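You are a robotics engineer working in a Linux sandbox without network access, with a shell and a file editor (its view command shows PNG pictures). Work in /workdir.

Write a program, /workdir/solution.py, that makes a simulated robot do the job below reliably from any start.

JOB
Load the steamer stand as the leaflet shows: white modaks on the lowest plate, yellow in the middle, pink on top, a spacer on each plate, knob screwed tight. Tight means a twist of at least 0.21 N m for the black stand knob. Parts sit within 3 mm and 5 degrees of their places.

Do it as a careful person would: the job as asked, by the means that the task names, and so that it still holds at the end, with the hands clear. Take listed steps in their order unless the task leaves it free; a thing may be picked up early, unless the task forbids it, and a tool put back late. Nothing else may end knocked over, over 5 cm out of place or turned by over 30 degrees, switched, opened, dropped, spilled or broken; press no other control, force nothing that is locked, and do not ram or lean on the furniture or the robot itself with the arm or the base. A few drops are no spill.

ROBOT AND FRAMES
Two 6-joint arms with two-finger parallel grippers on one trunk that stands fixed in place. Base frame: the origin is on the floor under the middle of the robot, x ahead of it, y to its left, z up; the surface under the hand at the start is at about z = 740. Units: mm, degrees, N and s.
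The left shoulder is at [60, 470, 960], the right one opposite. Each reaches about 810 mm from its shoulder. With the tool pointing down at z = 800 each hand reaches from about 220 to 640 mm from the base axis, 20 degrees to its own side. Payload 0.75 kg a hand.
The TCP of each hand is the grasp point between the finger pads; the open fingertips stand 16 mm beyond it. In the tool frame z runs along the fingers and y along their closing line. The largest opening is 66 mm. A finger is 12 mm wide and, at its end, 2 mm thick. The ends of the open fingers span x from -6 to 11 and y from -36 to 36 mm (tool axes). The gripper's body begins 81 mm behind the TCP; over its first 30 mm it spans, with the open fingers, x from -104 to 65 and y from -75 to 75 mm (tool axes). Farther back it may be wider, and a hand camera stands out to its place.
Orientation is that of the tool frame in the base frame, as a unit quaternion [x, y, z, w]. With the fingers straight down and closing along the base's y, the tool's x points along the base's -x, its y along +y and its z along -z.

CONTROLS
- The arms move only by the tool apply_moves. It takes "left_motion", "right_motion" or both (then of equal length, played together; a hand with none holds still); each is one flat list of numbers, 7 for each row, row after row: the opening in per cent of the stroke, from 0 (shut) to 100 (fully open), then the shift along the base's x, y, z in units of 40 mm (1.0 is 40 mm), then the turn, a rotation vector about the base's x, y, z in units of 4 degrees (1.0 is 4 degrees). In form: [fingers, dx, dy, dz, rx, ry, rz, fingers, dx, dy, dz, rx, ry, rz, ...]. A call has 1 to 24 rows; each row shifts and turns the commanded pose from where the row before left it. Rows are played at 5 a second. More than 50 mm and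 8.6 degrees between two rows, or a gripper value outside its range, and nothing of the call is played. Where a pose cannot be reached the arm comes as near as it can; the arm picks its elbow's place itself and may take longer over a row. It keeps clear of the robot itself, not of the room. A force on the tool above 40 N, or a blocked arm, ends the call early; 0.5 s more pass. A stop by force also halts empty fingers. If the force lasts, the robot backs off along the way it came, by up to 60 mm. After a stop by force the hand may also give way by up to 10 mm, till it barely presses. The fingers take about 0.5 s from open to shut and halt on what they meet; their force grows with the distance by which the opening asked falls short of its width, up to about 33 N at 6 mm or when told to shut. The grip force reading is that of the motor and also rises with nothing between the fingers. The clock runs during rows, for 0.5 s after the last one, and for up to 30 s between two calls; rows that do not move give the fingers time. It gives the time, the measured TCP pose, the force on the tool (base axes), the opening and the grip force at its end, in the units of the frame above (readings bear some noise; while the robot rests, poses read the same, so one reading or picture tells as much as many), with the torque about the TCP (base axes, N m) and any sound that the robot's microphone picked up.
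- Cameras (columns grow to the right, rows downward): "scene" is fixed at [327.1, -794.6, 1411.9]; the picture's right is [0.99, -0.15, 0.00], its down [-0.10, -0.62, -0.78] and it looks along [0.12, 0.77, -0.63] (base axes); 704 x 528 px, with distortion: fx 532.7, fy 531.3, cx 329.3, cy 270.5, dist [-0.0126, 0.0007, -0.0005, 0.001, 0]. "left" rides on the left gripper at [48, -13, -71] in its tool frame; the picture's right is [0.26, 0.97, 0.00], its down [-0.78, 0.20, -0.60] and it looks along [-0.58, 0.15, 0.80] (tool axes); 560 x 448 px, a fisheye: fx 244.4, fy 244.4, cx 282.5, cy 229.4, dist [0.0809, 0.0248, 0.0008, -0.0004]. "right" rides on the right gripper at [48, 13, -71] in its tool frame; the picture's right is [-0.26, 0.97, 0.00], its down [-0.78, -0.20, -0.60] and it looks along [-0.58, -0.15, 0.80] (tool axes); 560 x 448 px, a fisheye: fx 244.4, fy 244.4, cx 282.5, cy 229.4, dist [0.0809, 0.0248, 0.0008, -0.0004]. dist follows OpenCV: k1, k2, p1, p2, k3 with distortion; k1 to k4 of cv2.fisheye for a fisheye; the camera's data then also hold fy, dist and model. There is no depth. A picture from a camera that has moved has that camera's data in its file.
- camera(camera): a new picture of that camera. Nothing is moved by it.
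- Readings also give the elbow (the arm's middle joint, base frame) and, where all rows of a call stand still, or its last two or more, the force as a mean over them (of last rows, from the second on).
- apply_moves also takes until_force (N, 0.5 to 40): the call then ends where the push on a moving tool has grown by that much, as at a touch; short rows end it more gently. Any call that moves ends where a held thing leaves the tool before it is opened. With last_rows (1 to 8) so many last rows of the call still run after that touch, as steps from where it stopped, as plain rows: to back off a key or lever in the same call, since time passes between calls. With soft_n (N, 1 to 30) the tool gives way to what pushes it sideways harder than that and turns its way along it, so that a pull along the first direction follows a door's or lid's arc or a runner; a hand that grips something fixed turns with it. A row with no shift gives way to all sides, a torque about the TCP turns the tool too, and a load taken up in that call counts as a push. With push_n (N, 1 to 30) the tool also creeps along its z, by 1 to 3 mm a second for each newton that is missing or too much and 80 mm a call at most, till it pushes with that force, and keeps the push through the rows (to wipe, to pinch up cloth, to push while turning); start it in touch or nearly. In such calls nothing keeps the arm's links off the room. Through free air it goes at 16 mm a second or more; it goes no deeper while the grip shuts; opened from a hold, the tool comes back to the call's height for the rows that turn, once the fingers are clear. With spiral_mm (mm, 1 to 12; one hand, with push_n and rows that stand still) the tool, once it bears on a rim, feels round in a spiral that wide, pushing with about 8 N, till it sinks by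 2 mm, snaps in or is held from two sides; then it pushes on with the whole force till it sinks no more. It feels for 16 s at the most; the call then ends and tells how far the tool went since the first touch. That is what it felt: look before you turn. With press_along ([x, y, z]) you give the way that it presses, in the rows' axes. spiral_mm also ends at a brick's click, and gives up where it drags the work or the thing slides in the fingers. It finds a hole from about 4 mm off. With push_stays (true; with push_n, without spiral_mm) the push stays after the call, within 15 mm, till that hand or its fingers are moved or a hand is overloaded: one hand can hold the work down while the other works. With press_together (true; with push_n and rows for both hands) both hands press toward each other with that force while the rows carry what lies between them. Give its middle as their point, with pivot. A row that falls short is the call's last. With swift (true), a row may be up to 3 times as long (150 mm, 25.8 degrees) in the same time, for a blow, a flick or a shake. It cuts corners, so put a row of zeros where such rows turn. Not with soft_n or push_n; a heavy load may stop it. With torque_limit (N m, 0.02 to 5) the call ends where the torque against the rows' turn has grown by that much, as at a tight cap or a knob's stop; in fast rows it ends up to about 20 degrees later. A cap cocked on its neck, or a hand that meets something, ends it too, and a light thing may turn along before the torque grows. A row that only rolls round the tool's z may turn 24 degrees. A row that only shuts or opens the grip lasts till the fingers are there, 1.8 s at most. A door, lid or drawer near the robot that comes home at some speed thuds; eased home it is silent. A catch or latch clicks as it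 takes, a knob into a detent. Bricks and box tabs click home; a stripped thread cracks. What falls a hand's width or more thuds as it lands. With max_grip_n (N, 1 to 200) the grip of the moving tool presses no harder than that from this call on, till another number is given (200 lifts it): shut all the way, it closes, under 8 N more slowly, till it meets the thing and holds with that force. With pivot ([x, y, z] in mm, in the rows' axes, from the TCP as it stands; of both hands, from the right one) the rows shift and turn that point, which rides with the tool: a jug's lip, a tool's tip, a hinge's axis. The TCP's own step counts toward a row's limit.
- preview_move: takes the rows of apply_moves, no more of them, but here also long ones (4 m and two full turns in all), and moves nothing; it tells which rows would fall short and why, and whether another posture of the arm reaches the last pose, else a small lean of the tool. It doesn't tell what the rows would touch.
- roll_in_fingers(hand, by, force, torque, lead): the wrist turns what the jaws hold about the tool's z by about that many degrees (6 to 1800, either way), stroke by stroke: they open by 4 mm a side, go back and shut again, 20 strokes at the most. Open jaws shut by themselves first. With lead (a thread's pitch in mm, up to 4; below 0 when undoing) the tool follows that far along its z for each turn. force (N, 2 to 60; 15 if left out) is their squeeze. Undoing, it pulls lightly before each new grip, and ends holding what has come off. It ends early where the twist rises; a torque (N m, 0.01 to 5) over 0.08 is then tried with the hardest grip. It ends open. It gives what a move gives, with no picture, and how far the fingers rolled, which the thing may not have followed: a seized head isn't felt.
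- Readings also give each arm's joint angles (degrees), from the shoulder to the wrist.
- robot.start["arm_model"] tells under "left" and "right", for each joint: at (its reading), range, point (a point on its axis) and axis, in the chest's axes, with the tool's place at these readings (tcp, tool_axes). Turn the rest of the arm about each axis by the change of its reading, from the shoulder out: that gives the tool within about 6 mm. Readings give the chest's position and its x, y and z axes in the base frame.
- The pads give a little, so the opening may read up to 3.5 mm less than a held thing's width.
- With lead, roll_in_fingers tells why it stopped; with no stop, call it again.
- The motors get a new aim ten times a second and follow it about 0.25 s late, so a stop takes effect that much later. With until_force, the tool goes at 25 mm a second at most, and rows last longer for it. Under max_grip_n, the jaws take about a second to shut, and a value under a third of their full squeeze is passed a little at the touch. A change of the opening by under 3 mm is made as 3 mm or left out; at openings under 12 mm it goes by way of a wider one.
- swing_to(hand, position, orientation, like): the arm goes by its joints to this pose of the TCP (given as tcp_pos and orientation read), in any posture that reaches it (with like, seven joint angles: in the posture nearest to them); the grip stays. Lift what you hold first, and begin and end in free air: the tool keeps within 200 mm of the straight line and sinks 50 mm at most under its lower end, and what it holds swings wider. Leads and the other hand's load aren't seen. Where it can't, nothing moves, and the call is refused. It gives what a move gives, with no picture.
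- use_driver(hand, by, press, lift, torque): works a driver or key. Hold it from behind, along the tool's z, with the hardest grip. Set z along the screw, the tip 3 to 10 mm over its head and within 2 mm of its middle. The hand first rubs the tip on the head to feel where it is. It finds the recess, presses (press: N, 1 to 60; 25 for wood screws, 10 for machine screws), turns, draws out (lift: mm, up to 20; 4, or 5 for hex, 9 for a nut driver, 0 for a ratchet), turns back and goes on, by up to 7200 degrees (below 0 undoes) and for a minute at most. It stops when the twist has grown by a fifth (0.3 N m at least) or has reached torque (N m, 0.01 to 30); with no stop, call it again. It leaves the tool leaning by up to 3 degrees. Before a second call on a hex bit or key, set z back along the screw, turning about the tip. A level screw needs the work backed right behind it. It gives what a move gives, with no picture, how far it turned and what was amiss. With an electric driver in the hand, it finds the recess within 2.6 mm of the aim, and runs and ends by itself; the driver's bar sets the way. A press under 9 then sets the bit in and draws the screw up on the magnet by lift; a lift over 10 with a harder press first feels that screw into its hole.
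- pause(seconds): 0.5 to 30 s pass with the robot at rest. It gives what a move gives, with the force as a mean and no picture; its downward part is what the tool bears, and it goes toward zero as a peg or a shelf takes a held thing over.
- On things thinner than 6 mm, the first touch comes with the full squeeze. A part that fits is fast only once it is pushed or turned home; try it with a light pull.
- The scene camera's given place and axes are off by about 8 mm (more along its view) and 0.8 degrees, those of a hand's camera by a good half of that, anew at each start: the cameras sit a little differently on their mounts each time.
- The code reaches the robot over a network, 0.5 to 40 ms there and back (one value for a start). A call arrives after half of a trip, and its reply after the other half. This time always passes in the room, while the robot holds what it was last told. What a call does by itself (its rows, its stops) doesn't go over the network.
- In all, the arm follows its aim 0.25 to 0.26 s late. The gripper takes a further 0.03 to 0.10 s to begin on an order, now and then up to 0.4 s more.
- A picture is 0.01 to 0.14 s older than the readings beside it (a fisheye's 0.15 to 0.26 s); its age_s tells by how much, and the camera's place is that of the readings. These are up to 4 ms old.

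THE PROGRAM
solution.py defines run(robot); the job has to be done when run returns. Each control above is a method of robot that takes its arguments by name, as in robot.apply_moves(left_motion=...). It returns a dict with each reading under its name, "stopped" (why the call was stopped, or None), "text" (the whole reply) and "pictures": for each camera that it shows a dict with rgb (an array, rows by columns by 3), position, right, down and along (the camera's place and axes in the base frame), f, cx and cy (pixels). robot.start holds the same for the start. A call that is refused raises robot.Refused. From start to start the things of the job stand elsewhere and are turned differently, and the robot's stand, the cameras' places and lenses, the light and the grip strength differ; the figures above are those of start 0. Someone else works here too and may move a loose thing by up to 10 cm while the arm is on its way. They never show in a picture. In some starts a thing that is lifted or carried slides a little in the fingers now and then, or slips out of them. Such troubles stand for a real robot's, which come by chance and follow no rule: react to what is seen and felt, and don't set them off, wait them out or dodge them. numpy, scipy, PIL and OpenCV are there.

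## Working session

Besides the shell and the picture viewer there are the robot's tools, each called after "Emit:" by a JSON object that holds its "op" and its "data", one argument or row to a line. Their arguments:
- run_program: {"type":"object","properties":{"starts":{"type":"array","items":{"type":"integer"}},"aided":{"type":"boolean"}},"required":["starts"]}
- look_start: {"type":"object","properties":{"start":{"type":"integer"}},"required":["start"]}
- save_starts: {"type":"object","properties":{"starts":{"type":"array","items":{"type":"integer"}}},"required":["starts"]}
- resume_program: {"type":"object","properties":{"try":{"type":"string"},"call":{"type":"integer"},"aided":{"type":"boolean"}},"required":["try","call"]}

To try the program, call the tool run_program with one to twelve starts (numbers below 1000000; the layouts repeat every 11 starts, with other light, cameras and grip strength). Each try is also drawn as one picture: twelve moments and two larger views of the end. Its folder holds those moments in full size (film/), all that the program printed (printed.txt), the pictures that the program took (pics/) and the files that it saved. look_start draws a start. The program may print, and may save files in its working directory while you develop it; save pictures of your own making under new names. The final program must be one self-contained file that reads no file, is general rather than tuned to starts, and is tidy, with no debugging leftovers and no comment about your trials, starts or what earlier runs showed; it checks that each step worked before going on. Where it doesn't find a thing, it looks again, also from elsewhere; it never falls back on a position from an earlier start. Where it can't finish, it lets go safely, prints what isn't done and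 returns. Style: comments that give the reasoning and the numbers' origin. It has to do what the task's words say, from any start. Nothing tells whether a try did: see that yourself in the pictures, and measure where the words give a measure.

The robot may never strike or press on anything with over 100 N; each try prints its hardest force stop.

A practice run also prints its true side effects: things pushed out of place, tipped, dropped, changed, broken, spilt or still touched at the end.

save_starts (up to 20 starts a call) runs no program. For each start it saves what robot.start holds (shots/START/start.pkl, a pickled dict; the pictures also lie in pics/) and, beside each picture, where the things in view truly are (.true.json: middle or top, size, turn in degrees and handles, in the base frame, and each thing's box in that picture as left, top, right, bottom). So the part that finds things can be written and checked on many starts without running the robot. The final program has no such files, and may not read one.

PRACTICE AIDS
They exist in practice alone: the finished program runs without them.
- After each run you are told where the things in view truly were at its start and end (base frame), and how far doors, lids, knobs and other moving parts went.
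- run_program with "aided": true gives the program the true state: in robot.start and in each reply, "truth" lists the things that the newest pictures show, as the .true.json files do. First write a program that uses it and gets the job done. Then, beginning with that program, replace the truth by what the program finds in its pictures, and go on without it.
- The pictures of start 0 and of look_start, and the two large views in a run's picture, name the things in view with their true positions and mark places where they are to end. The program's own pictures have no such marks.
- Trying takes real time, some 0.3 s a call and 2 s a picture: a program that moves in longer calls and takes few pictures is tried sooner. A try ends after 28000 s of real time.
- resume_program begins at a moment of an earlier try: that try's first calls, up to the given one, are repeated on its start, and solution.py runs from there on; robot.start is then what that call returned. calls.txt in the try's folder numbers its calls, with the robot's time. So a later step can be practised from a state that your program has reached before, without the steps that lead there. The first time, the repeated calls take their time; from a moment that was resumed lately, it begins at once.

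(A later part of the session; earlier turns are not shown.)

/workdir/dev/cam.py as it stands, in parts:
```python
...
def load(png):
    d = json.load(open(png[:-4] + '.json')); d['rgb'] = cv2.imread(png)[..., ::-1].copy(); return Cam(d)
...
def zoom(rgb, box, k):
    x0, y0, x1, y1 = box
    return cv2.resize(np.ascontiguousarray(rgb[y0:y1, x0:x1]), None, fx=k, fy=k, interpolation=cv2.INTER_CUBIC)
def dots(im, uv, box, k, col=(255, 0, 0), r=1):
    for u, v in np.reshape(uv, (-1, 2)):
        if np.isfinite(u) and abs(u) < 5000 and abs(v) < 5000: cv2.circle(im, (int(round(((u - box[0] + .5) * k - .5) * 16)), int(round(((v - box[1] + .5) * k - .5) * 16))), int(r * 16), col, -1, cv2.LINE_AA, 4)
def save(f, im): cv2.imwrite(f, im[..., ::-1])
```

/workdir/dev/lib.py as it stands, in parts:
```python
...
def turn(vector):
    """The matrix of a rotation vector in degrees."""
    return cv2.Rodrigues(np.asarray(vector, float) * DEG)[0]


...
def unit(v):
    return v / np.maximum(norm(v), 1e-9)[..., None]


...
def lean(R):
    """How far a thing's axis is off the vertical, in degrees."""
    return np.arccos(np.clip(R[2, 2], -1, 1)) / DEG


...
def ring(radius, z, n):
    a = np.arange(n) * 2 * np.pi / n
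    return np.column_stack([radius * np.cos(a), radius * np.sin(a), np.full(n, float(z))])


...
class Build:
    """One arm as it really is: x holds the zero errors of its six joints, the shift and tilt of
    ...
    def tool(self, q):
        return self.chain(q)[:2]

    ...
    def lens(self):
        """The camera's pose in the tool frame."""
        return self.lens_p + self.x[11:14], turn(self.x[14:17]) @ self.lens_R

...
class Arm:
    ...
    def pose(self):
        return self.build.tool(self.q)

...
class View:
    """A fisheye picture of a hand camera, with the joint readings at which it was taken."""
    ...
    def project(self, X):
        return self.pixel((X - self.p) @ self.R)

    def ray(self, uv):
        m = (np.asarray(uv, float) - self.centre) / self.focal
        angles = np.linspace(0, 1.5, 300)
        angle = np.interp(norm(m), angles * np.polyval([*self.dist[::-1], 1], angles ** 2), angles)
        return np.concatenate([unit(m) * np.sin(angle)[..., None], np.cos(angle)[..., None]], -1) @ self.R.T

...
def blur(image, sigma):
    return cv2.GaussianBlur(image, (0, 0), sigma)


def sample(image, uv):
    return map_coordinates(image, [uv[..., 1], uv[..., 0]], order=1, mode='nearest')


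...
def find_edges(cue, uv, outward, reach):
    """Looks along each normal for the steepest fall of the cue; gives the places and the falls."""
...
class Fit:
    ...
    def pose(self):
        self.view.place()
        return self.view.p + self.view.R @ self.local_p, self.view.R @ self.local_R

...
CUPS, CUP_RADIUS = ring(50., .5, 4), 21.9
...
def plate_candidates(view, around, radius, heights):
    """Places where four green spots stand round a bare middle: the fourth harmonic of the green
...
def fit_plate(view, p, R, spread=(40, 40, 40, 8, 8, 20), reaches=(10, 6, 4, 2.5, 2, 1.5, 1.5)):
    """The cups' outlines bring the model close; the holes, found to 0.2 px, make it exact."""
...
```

View /workdir/v/m.png

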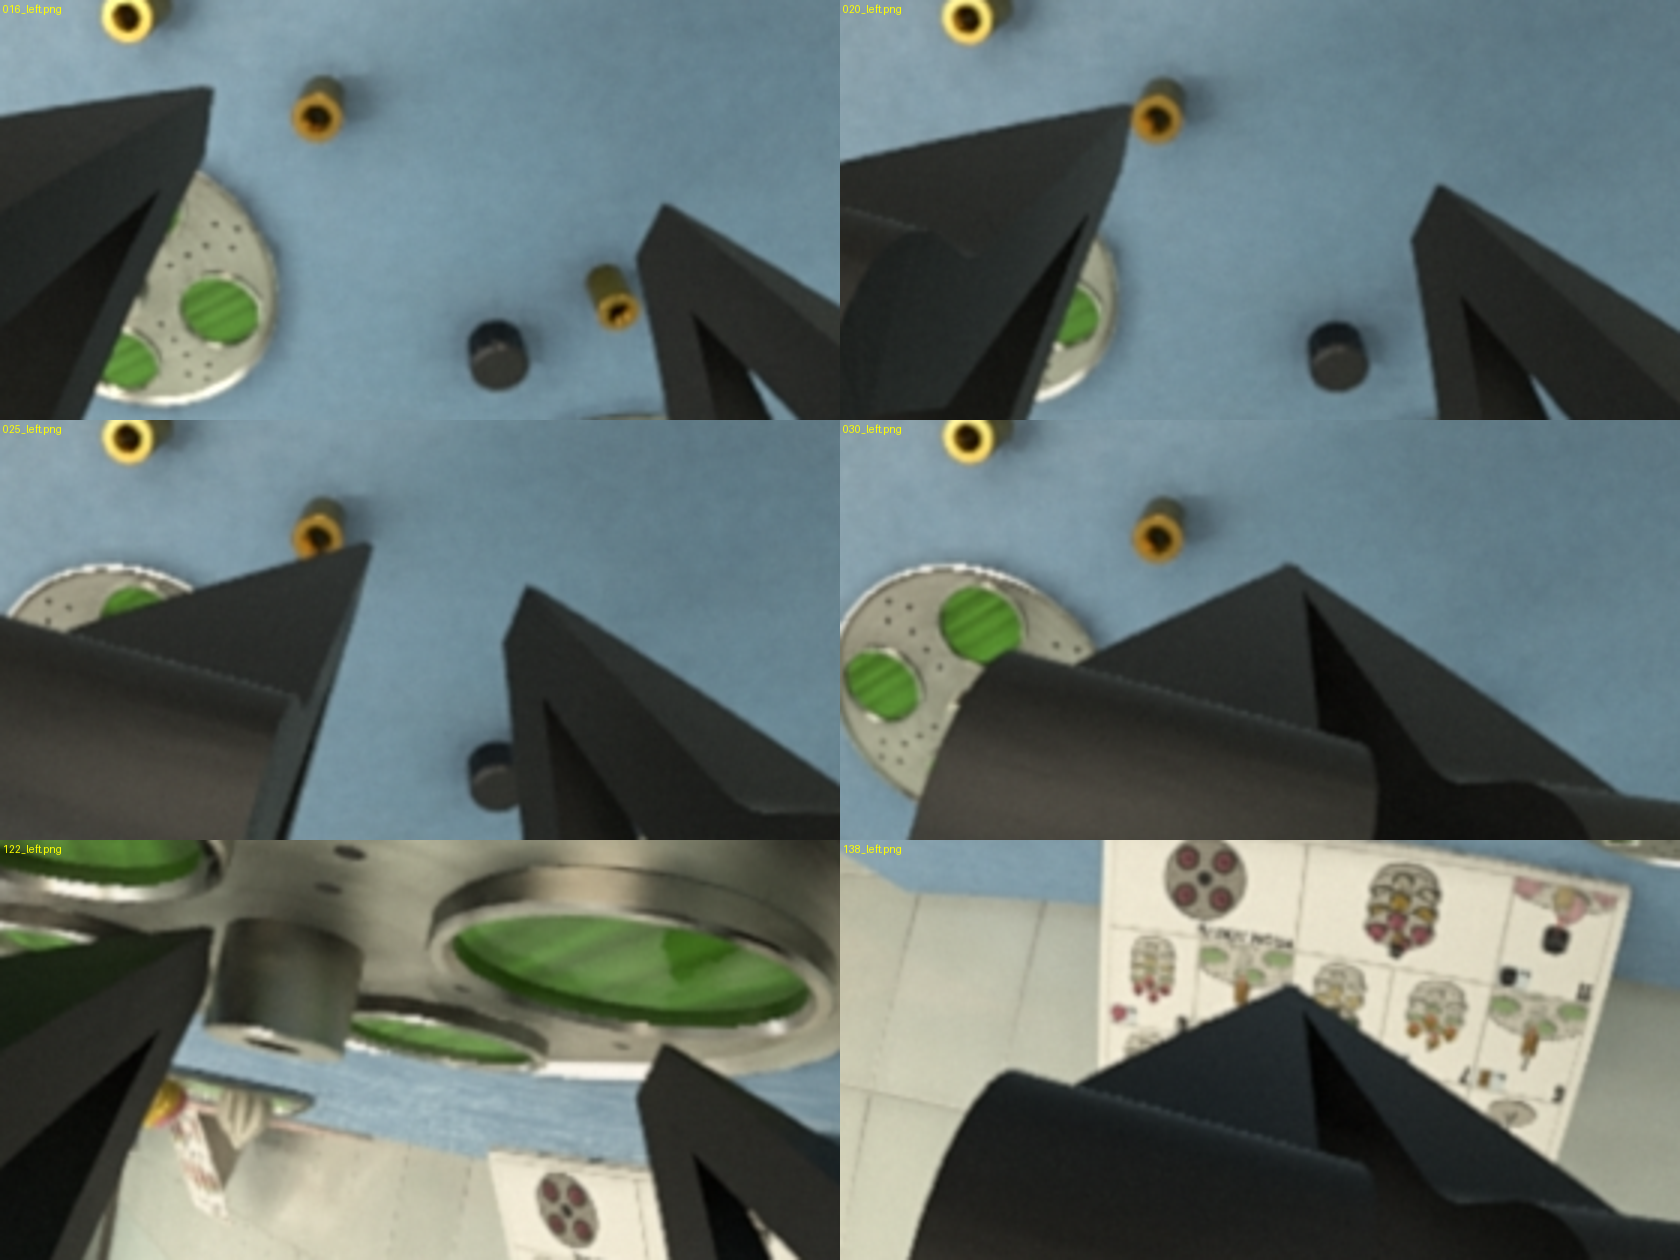

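```bash
cd /workdir && cat > dev/t11.py <<'E'
import pickle, sys
sys.path.insert(0,'/workdir/dev')
from lib import *
np.set_printoptions(precision=2, suppress=True, linewidth=200)
log=pickle.load(open('/workdir/runs/010_start0/log.pkl','rb')); start=pickle.load(open('/workdir/shots/0/start.pkl','rb'))
for tag,h,rep,q,op,x in log[:7]:
    if h!='left': continue
    b=Build(h,start); b.x=x; v=View(rep['pictures'][h],b,q,op)
    t=rep['truth']; t=t if isinstance(t,list) else sum(t.values(),[])
    pl=[u['centre'] for u in t if 'plate' in u['name']][:1]
    p,R=b.tool(q); print(tag,pl,'tcp',p,'cam',v.p,'given',rep['pictures'][h]['position'], 'lens',b.lens_p, b.lens()[0])
    print('   hub px',v.project(np.array([433,150.4,760.])),'tips',v.project(np.array([[6,33,16],[6,-33,16],[0,0,0],[6,0,16]])@R.T+p).ravel())
    for c in plate_candidates(v,np.array([433,150.]),60,[742]):
        f=fit_plate(v,*c)
        if f: print('   fit',f.pose()[0],f.sharp)
E
python3 dev/t11.py
```

```text
above [[435.0, 147.0, 750.0]] tcp [429.62 159.45 819.93] cam [383.07 238.52 830.07] given [398.9 254.3 825.8] lens [ 48.2  -13.1  -71.05] [ 47.88 -17.7  -76.92]
   hub px [316.22  91.73] tips [367.84 200.72 220.29 164.71 295.74 215.02 298.09 182.49]
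   fit [409.42 132.48 742.28] 18
near [[437.0, 146.0, 750.0]] tcp [429.99 157.64 770.18] cam [383.79 236.98 779.93] given [397.5 252.9 775.1] lens [ 48.2  -13.1  -71.05] [ 47.88 -17.7  -76.92]
   hub px [297.57 192.46] tips [367.84 200.72 220.29 164.71 295.74 215.02 298.09 182.49]
at [[440.0, 144.0, 750.0]] tcp [430.06 155.78 762.67] cam [385.81 236.24 772.13] given [399.5 252.  767.7] lens [ 48.2  -13.1  -71.05] [ 47.88 -17.7  -76.92]
   hub px [296.66 210.08] tips [367.84 200.72 220.29 164.71 295.74 215.02 298.09 182.49]
shut [[443.0, 136.0, 750.0]] tcp [431.22 156.53 762.82] cam [386.59 236.79 772.21] given [400.3 252.8 767.6] lens [ 48.2  -13.1  -71.05] [ 47.88 -17.7  -76.92]
   hub px [293.31 209.05] tips [367.84 200.72 220.29 164.71 295.74 215.02 298.09 182.49]
lift [[443.0, 136.0, 750.0]] tcp [430.47 159.77 797.32] cam [383.74 238.66 808.07] given [398.5 254.7 803.7] lens [ 48.2  -13.1  -71.05] [ 47.88 -17.7  -76.92]
   hub px [305.86 134.16] tips [367.84 200.72 220.29 164.71 295.74 215.02 298.09 182.49]
   fit [417.74 120.57 742.5 ] 20
lift [[443.0, 136.0, 750.0]] tcp [432.1  157.55 859.04] cam [385.12 236.47 868.32] given [401.9 251.7 864.6] lens [ 48.2  -13.1  -71.05] [ 47.88 -17.7  -76.92]
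   hub px [325.51  26.13] tips [367.84 200.72 220.29 164.71 295.74 215.02 298.09 182.49]
   fit [417.63 119.48 743.14] 14
```

```bash
cd /workdir && cat > dev/t12.py <<'E'
import pickle, sys, json
sys.path.insert(0,'/workdir/dev')
from lib import *
from cam import zoom, dots, save
from scipy.optimize import least_squares
np.set_printoptions(precision=2, suppress=True, linewidth=200)
start=pickle.load(open('/workdir/shots/0/start.pkl','rb'))
X0={'left':[1.32,.22,-.11,-.9,3.65,1.43,2.77,1.16,-2.06,.07,-.12,-.06,-4.56,-5.55,-.05,-.29,.1],'right':[.66,.29,.31,.85,-3.4,.05,-2.77,-1.16,1.01,.27,-.22,1.83,1.03,-5.75,.09,.34,-.01]}
V=[]
for h,ns in (('left',(16,20,25,30)),('right',(15,19,24,29))):
    b=Build(h,start); b.x=np.array(X0[h])
    for n,op in zip(ns,(65.9,43.6,21.6,0)):
        f=f'/workdir/runs/006_start0/pics/{n:03d}_{h}'; d=json.load(open(f+'.json')); d['rgb']=cv2.imread(f+'.png')[...,::-1].copy()
        v=View(d,b,np.zeros(6),op); v.p,v.R=b.lens(); V.append(v)
# edges: (x,y) at z=16 and slopes per mm back ; tip edge: y,z
def edges(m,sg,op):
    xa,ya,sxa,sya, xc,yc,sxc,syc, yb,zb=m
    back=np.arange(3,30,1.5)[:,None]; A=np.array([xa,ya,16])+back*[sxa,sya,-1]; C=np.array([xc,yc,16])+back*[sxc,syc,-1]
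    B=np.array([[x,yb,zb] for x in np.arange(-4,4.1,1)])
    out=[]
    for P,d,inside in ((A,[sxa,sya,-1],[-1,0,0]),(C,[sxc,syc,-1],[.3,1,0]),(B,[1,0,0],[0,1,-.5])):
        out.append(((P+[0,op/2,0])*[1,sg,1],np.array(d)*[1,sg,1],np.array(inside)*[1,sg,1]))
    return out
def observe(m,poses,reach):
    obs=[]
    for v in V:
        v.p,v.R=poses[v.build.side]
        for sg in (1,-1):
            for k,(P,d,ins) in enumerate(edges(m,sg,v.opening)):
                near = sg==(-1 if v.build.side=='left' else 1)
                if k>0 and (v.opening<5 or (near and v.opening<30)): continue
                uv=v.project(P); al=v.project(P+.1*d)-uv; o=unit(al[:,::-1]*[1,-1]); o*=-np.sign(((v.project(P+.1*ins)-uv)*o).sum(1))[:,None]
                found,fall=find_edges(-blur(v.gray,.5),uv,o,reach); ok=(fall>20)&(sample(v.gray,found-2*o)<75)
                obs.append((v,sg,k,ok,found,o))
    return obs
base={h:[v for v in V if v.build.side==h][0].build.lens() for h in X0}
def unpack(z):
    return z[:10],{h:(base[h][0]+z[10+6*i:13+6*i],turn(z[13+6*i:16+6*i])@base[h][1]) for i,h in enumerate(X0)}
z=np.r_[6,2,.34,.39,-6,0,-.34,.07,0,16,np.zeros(12)]
for reach in (8,5,3,2,2):
    obs=observe(*unpack(z),reach)
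    def res(z):
        m,poses=unpack(z); r=[]
        for v,sg,k,ok,found,o in obs:
            v.p,v.R=poses[v.build.side]; r.append((((v.project(edges(m,sg,v.opening)[k][0])-found)*o).sum(1))[ok]/.2)
        return np.concatenate(r+[z[10:]/np.tile([.3,.5,1,.05,.05,.5],2)])
    s=least_squares(res,z,loss='soft_l1'); z=s.x; print(reach,z[:10],z[10:16],z[16:],np.median(np.abs(s.fun))*.2,len(s.fun))
print(np.sqrt(np.diag(np.linalg.inv(s.jac.T@s.jac))))
ims=[]
m,poses=unpack(z)
for v in V:
    box=(150,130,430,290); im=zoom(v.rgb.astype(np.uint8),box,3); v.p,v.R=poses[v.build.side]
    for vv,sg,k,ok,found,o in obs:
        if vv is v: dots(im,v.project(edges(m,sg,v.opening)[k][0]),box,3,(255,0,0)); dots(im,found[ok],box,3,(0,255,0))
    ims.append(im)
save('/workdir/v/m.png',np.vstack([np.hstack([ims[i],ims[i+4]]) for i in (0,2,3)]))
E
python3 dev/t12.py
```

```text
8 [ 19.06   9.88   0.25   0.48 -11.69   2.41  -0.34   0.1    0.23  46.7 ] [-0.29  0.25 30.32  0.27  0.3  -0.11] [ 0.27 -0.44 28.69 -0.29 -0.04  0.18] 0.18556639865877145 456
5 [ 8.71 -0.56  0.38  0.29 -2.35  0.86 -0.35  0.1   0.14 18.49] [-0.02 -0.24  2.96  0.01 -0.   -0.26] [ 0.01 -0.06  0.38 -0.13  0.02  0.39] 0.12350812762588603 279
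3 [ 9.31 -0.52  0.22  0.66 -1.52  0.24 -0.34  0.1   0.36 17.17] [-0.11 -0.75  0.76  0.01 -0.   -0.7 ] [ 0.15  0.66 -1.84 -0.03  0.01  0.81] 0.1766725810735858 335
2 [ 9.37 -0.24  0.1   0.94 -1.75  0.27 -0.35  0.1   0.3  17.18] [-0.16 -0.6   0.86 -0.02  0.   -0.49] [ 0.15  0.4  -1.54 -0.02  0.    0.56] 0.11246123334301633 288
2 [ 8.3   3.5   0.26  0.2  -1.78  0.27 -0.36  0.1   0.3  17.01] [-0.13 -0.49  0.73 -0.02  0.01 -0.36] [ 0.13  0.32 -1.68 -0.02 -0.    0.48] 0.10675018271852262 322
[0.35 1.42 0.02 0.07 0.52 0.14 0.01 0.   0.04 1.23 0.25 0.11 1.22 0.05 0.05 0.06 0.25 0.11 1.22 0.05 0.05 0.06]
```

View /workdir/v/m.png

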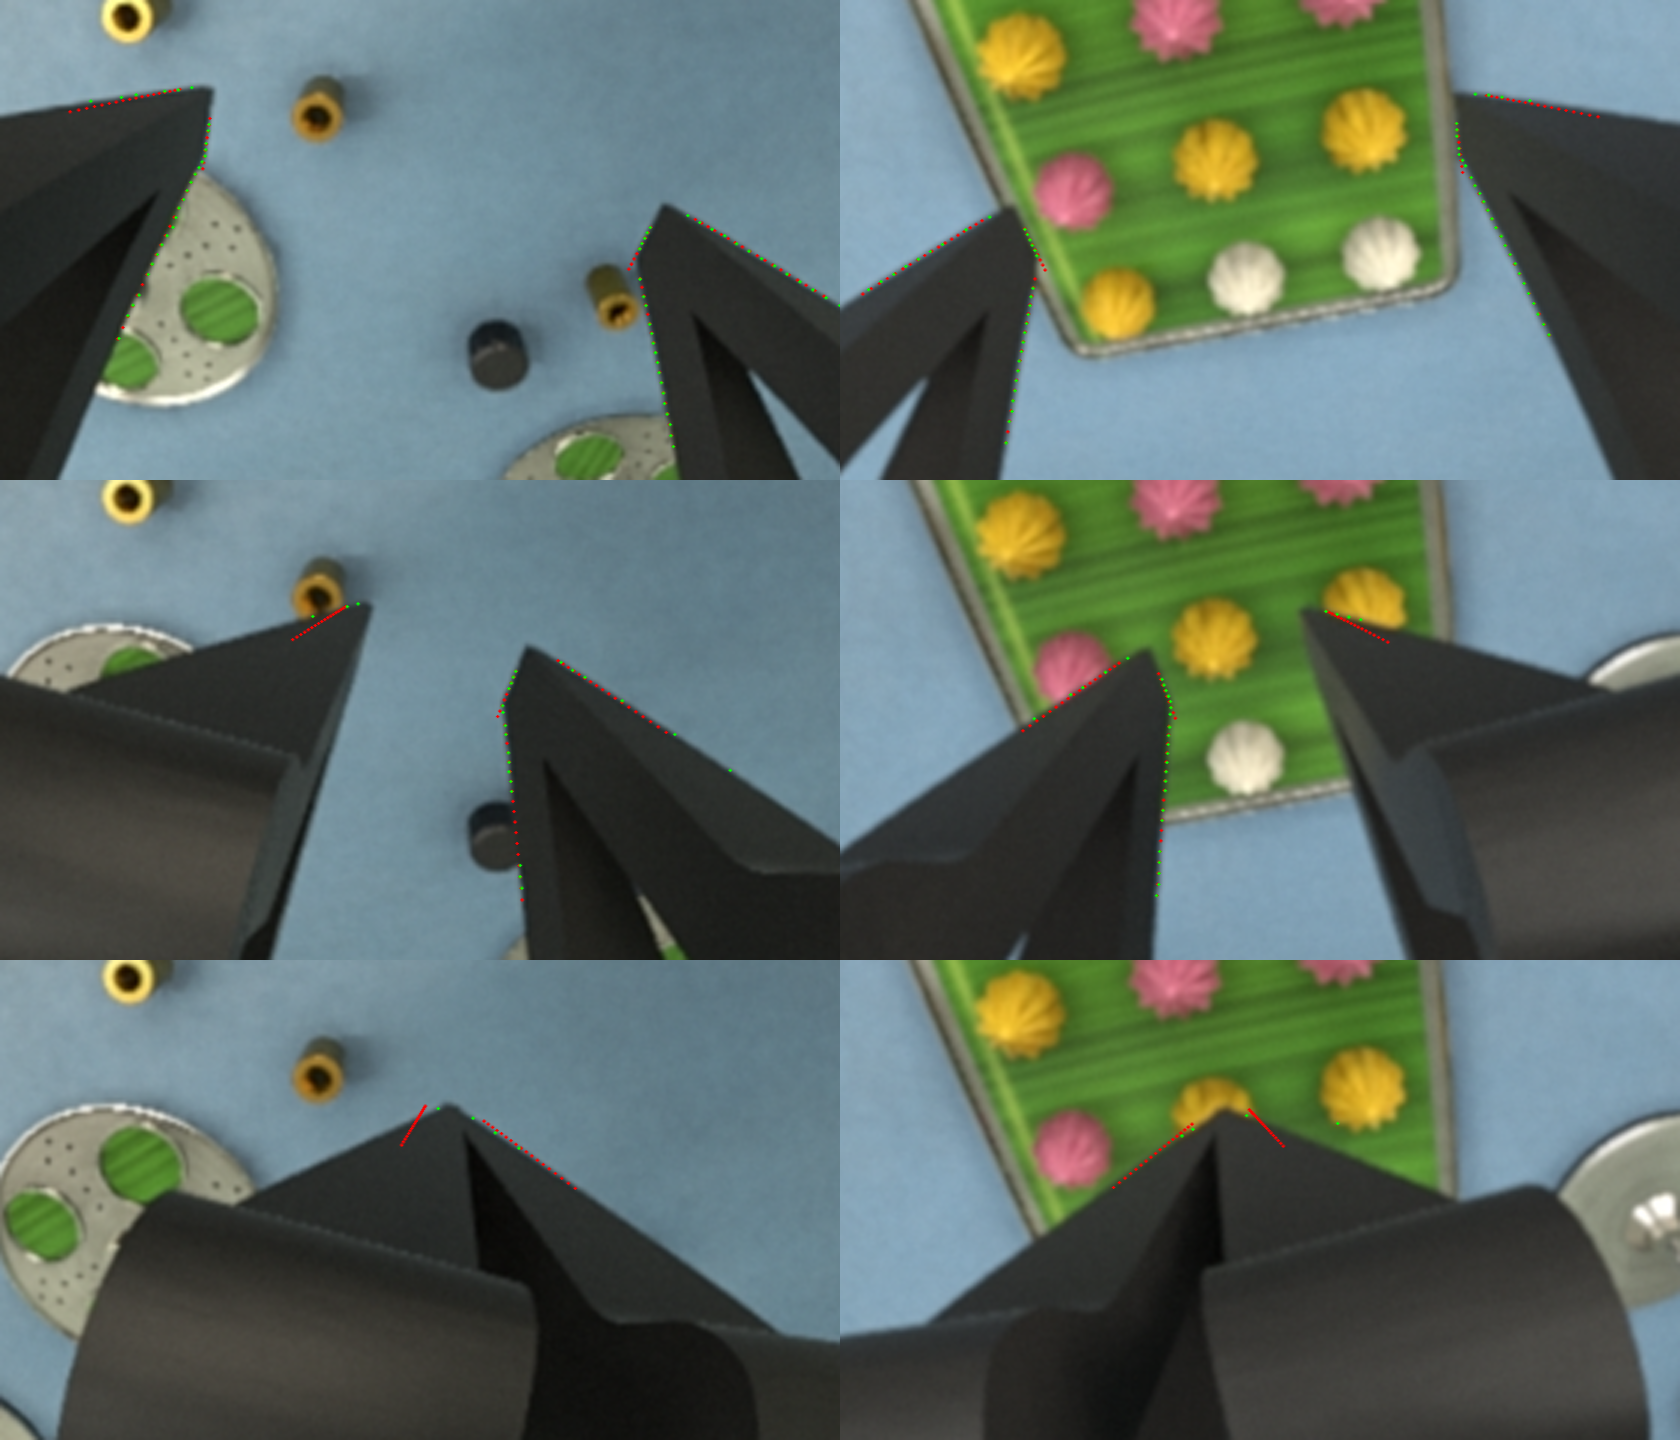

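```bash
cd /workdir && python3 - <<'E'
s=open('dev/t12.py').read()
s=s.replace("for reach in (8,5,3,2,2):","""man=[(0,-1,(150,169.3)),(0,-1,(218.3,159.3)),(0,1,(372.7,198.3)),(0,1,(430,232)),(3,-1,(298.3,178.3)),(3,-1,(230,211.7)),(3,1,(301,178.3)),(3,1,(408,254))]
def r0(m):
    out=[]
    for i,sg,uv in man:
        v=V[i]; v.p,v.R=base['left']; d=v.ray(np.array(uv)); P=np.array([m[0],sg*(m[1]+v.opening/2),16]); e=np.array([m[2],sg*m[3],-1]); out.append((P-v.p)@unit(np.cross(d,e)))
    return out
s0=least_squares(r0,[6,2,.34,.39]); print(s0.x,s0.fun); z[:4]=s0.x; z[4:10]=[-1.78,.27,-.36,.1,.3,16.5]
for reach in (3,3,2,2,2):""").replace("B=np.array([[x,yb,zb] for x in np.arange(-4,4.1,1)])","B=np.array([[x,yb,zb] for x in np.arange(0,6.1,1)])").replace("np.arange(3,30,1.5)","np.arange(3,27,1.5)")
open('dev/t12.py','w').write(s)
E
python3 dev/t12.py
```

```text
[8.68 0.08 0.2  0.43] [-0.37 -0.14 -0.22  0.05  0.07 -0.01 -0.02 -0.27]
3 [ 9.44  1.18  0.21  0.43 -1.95  0.3  -0.35  0.1   0.26 18.49] [-0.16 -0.42  2.24  0.09 -0.   -0.53] [ 0.16  0.37 -0.1  -0.02  0.    0.55] 0.1307961187807637 349
3 [ 9.25  0.63  0.2   0.44 -1.58  0.22 -0.34  0.09  0.27 17.23] [-0.14 -0.57  1.07  0.01 -0.01 -0.57] [ 0.14  0.24 -1.61 -0.13  0.01  0.61] 0.1429664702448431 425
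2 [ 9.31  0.81  0.2   0.45 -1.67  0.24 -0.35  0.1   0.3  17.74] [-0.13 -0.56  1.45  0.03 -0.01 -0.57] [ 0.13  0.37 -1.13 -0.08  0.01  0.65] 0.11980251830716754 401
2 [ 9.27  0.66  0.2   0.44 -1.68  0.26 -0.34  0.09  0.31 17.51] [-0.13 -0.58  1.21  0.02 -0.02 -0.58] [ 0.13  0.26 -1.41 -0.13  0.02  0.62] 0.12584029325405016 409
2 [ 9.33  0.7   0.2   0.44 -1.66  0.23 -0.35  0.1   0.31 17.67] [-0.12 -0.59  1.34  0.02 -0.01 -0.58] [ 0.12  0.43 -1.12 -0.03  0.01  0.66] 0.11933363923391019 394
[0.38 0.63 0.   0.01 0.56 0.15 0.01 0.   0.04 1.4  0.24 0.1  1.4  0.05 0.05 0.04 0.24 0.11 1.4  0.05 0.05 0.04]
```

View /workdir/v/m.png

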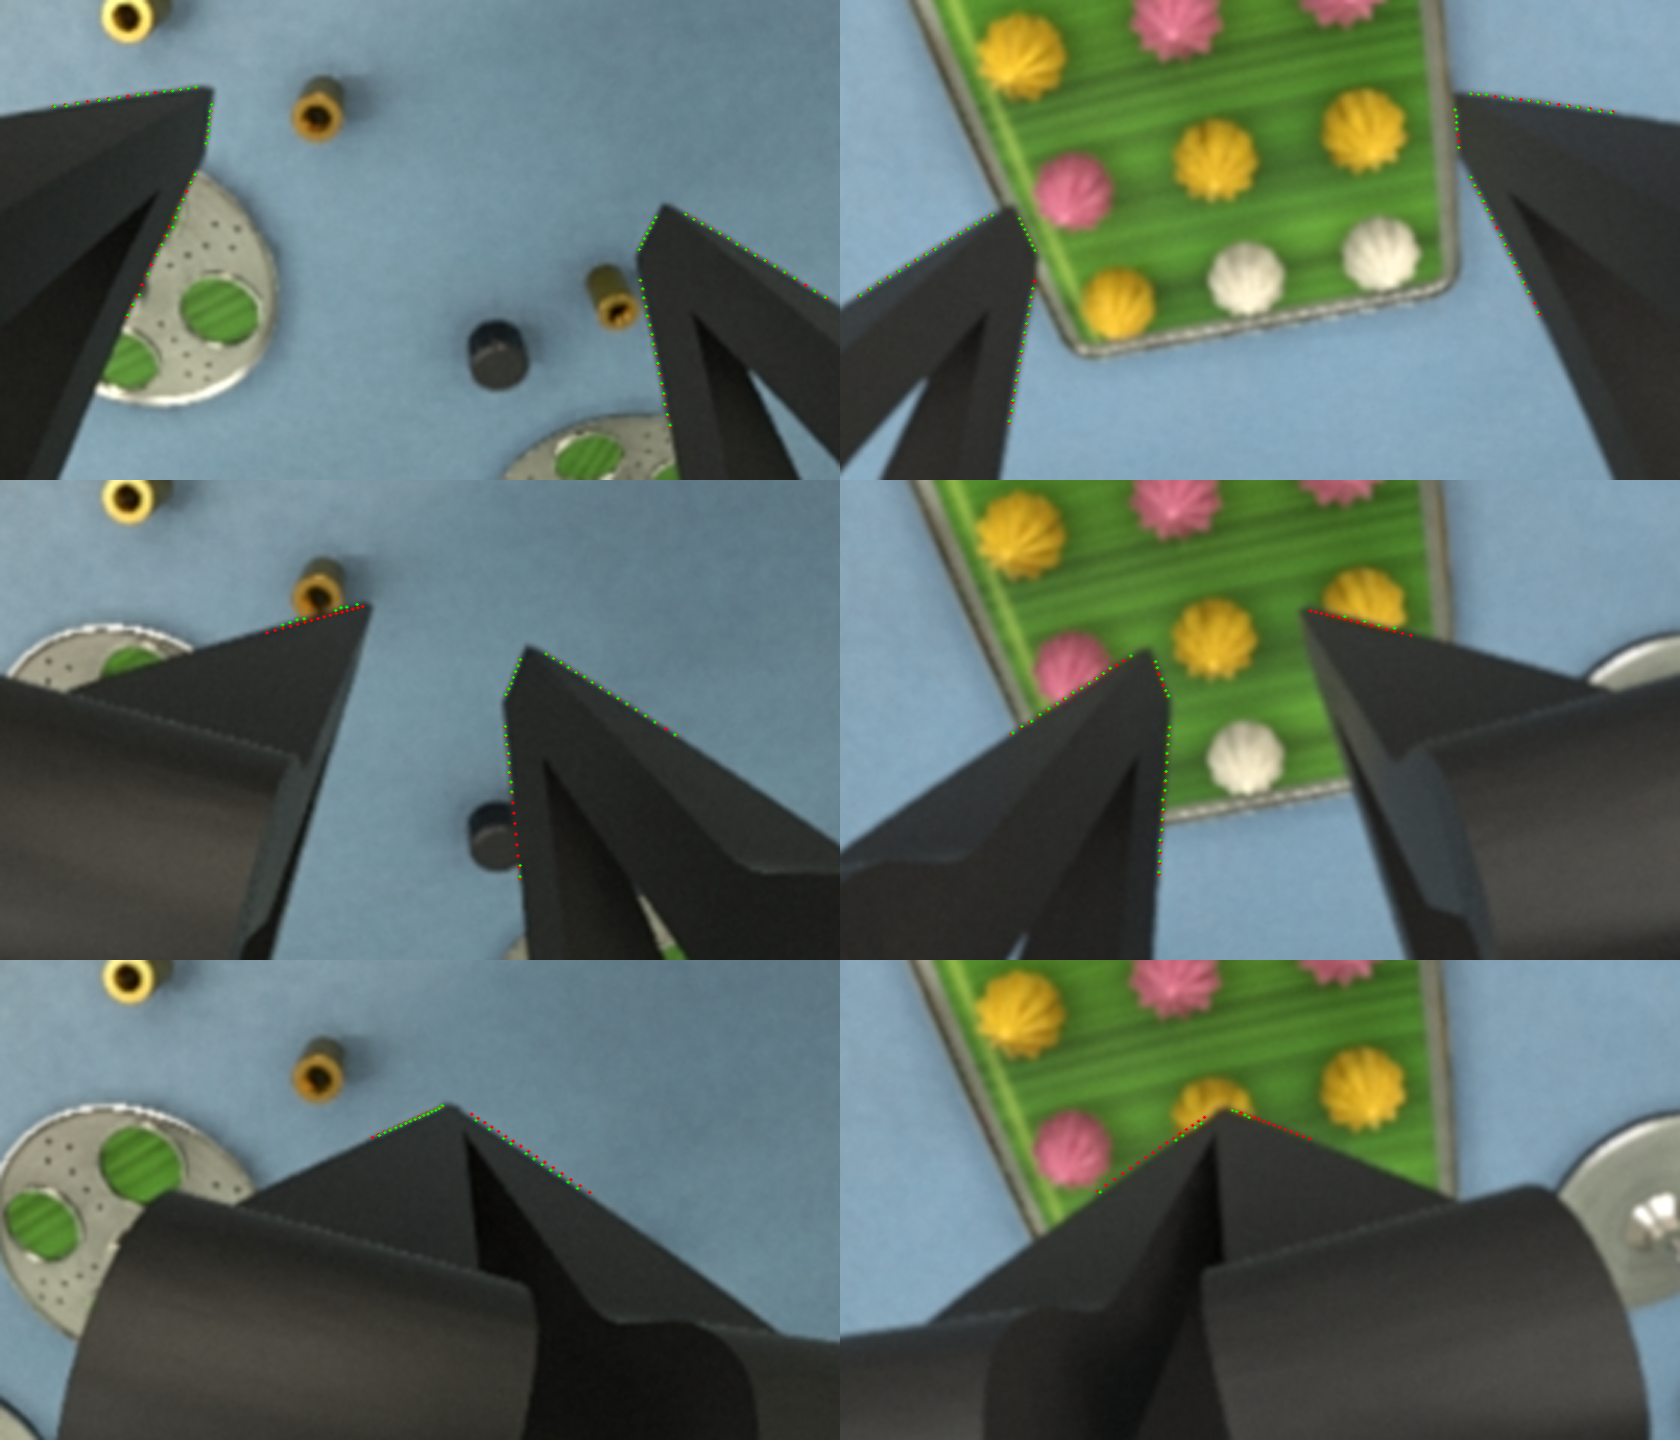

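```bash
cd /workdir && sed -i 's/z\[10:\]\/np.tile(\[.3,.5,1,.05,.05,.5\],2)\])/z[10:]\/np.tile([.3,.5,1,.05,.05,.5],2),[(z[9]-16)\/.01]])/' dev/t12.py && sed -i 's/find_edges(-blur(v.gray,.5),uv,o,reach); ok=(fall>20)/find_edges(-blur(v.gray,.5),uv,o,reach); ok=(v.opening>30)\&(fall>20)/' dev/t12.py && python3 dev/t12.py | tail -2; cat > dev/t13.py <<'E'
import pickle, sys
sys.path.insert(0,'/workdir/dev')
from lib import *
from cam import zoom, dots, save
np.set_printoptions(precision=2, suppress=True, linewidth=200)
log=pickle.load(open('/workdir/runs/010_start0/log.pkl','rb')); start=pickle.load(open('/workdir/shots/0/start.pkl','rb'))
ims=[]
for i,p0,yaw in ((4,[417.7,120.5,742],-32),(3,[417.7,120.5,742],-32)):
    tag,h,rep,q,op,x=log[i]
    b=Build(h,start); b.x=x; v=View(rep['pictures'][h],b,q,op)
    if i==4: f=fit_plate(v,*plate_candidates(v,np.array(p0),60,[742])[0]); P=f.pose()
    else: f=fit_plate(v,*P,spread=(2,2,2,1,1,1),reaches=(2.5,2.5,2,2,1.5))
    p,R=f.pose(); print(p,lean(R),f.sharp)
    box=(50,0,450,200) if i==4 else (50,30,450,230); k=4; im=zoom(v.rgb.astype(np.uint8),box,k)
    for pts,col in ((ring(81,-2,120),(255,0,0)),(ring(81,2,120),(255,255,0)),(ring(10.3,18,24),(255,0,0)),(ring(10.3,0,24),(255,0,0)),(ring(4.2,18,12),(0,255,255))):
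        dots(im,v.project(pts@R.T+p),box,k,col)
    for c in CUPS:
        for pts,col in ((ring(22,4,48),(255,0,255)),(ring(24.5,4,48),(0,0,255)),(ring(24.5,0,48),(255,0,0))): dots(im,v.project((pts+c*[1,1,0])@R.T+p),box,k,col)
    ims.append(im)
save('/workdir/v/m.png',np.vstack(ims))
E
python3 dev/t13.py
```

```text
2 [ 8.01  2.67  0.21  0.42 -1.88  0.43 -0.35  0.1   0.46 16.  ] [-0.12 -0.55 -0.82 -0.    0.   -0.34] [ 0.12  0.43 -3.17  0.   -0.01  0.48] 0.07465133993451369 289
[0.27 0.32 0.01 0.02 0.28 0.07 0.01 0.   0.06 0.01 0.24 0.11 0.19 0.05 0.05 0.04 0.24 0.11 0.19 0.05 0.05 0.04]
[417.65 120.65 742.7 ] 0.1435185414093374 9
[417.45 120.55 742.15] 0.05693837885903112 9
```

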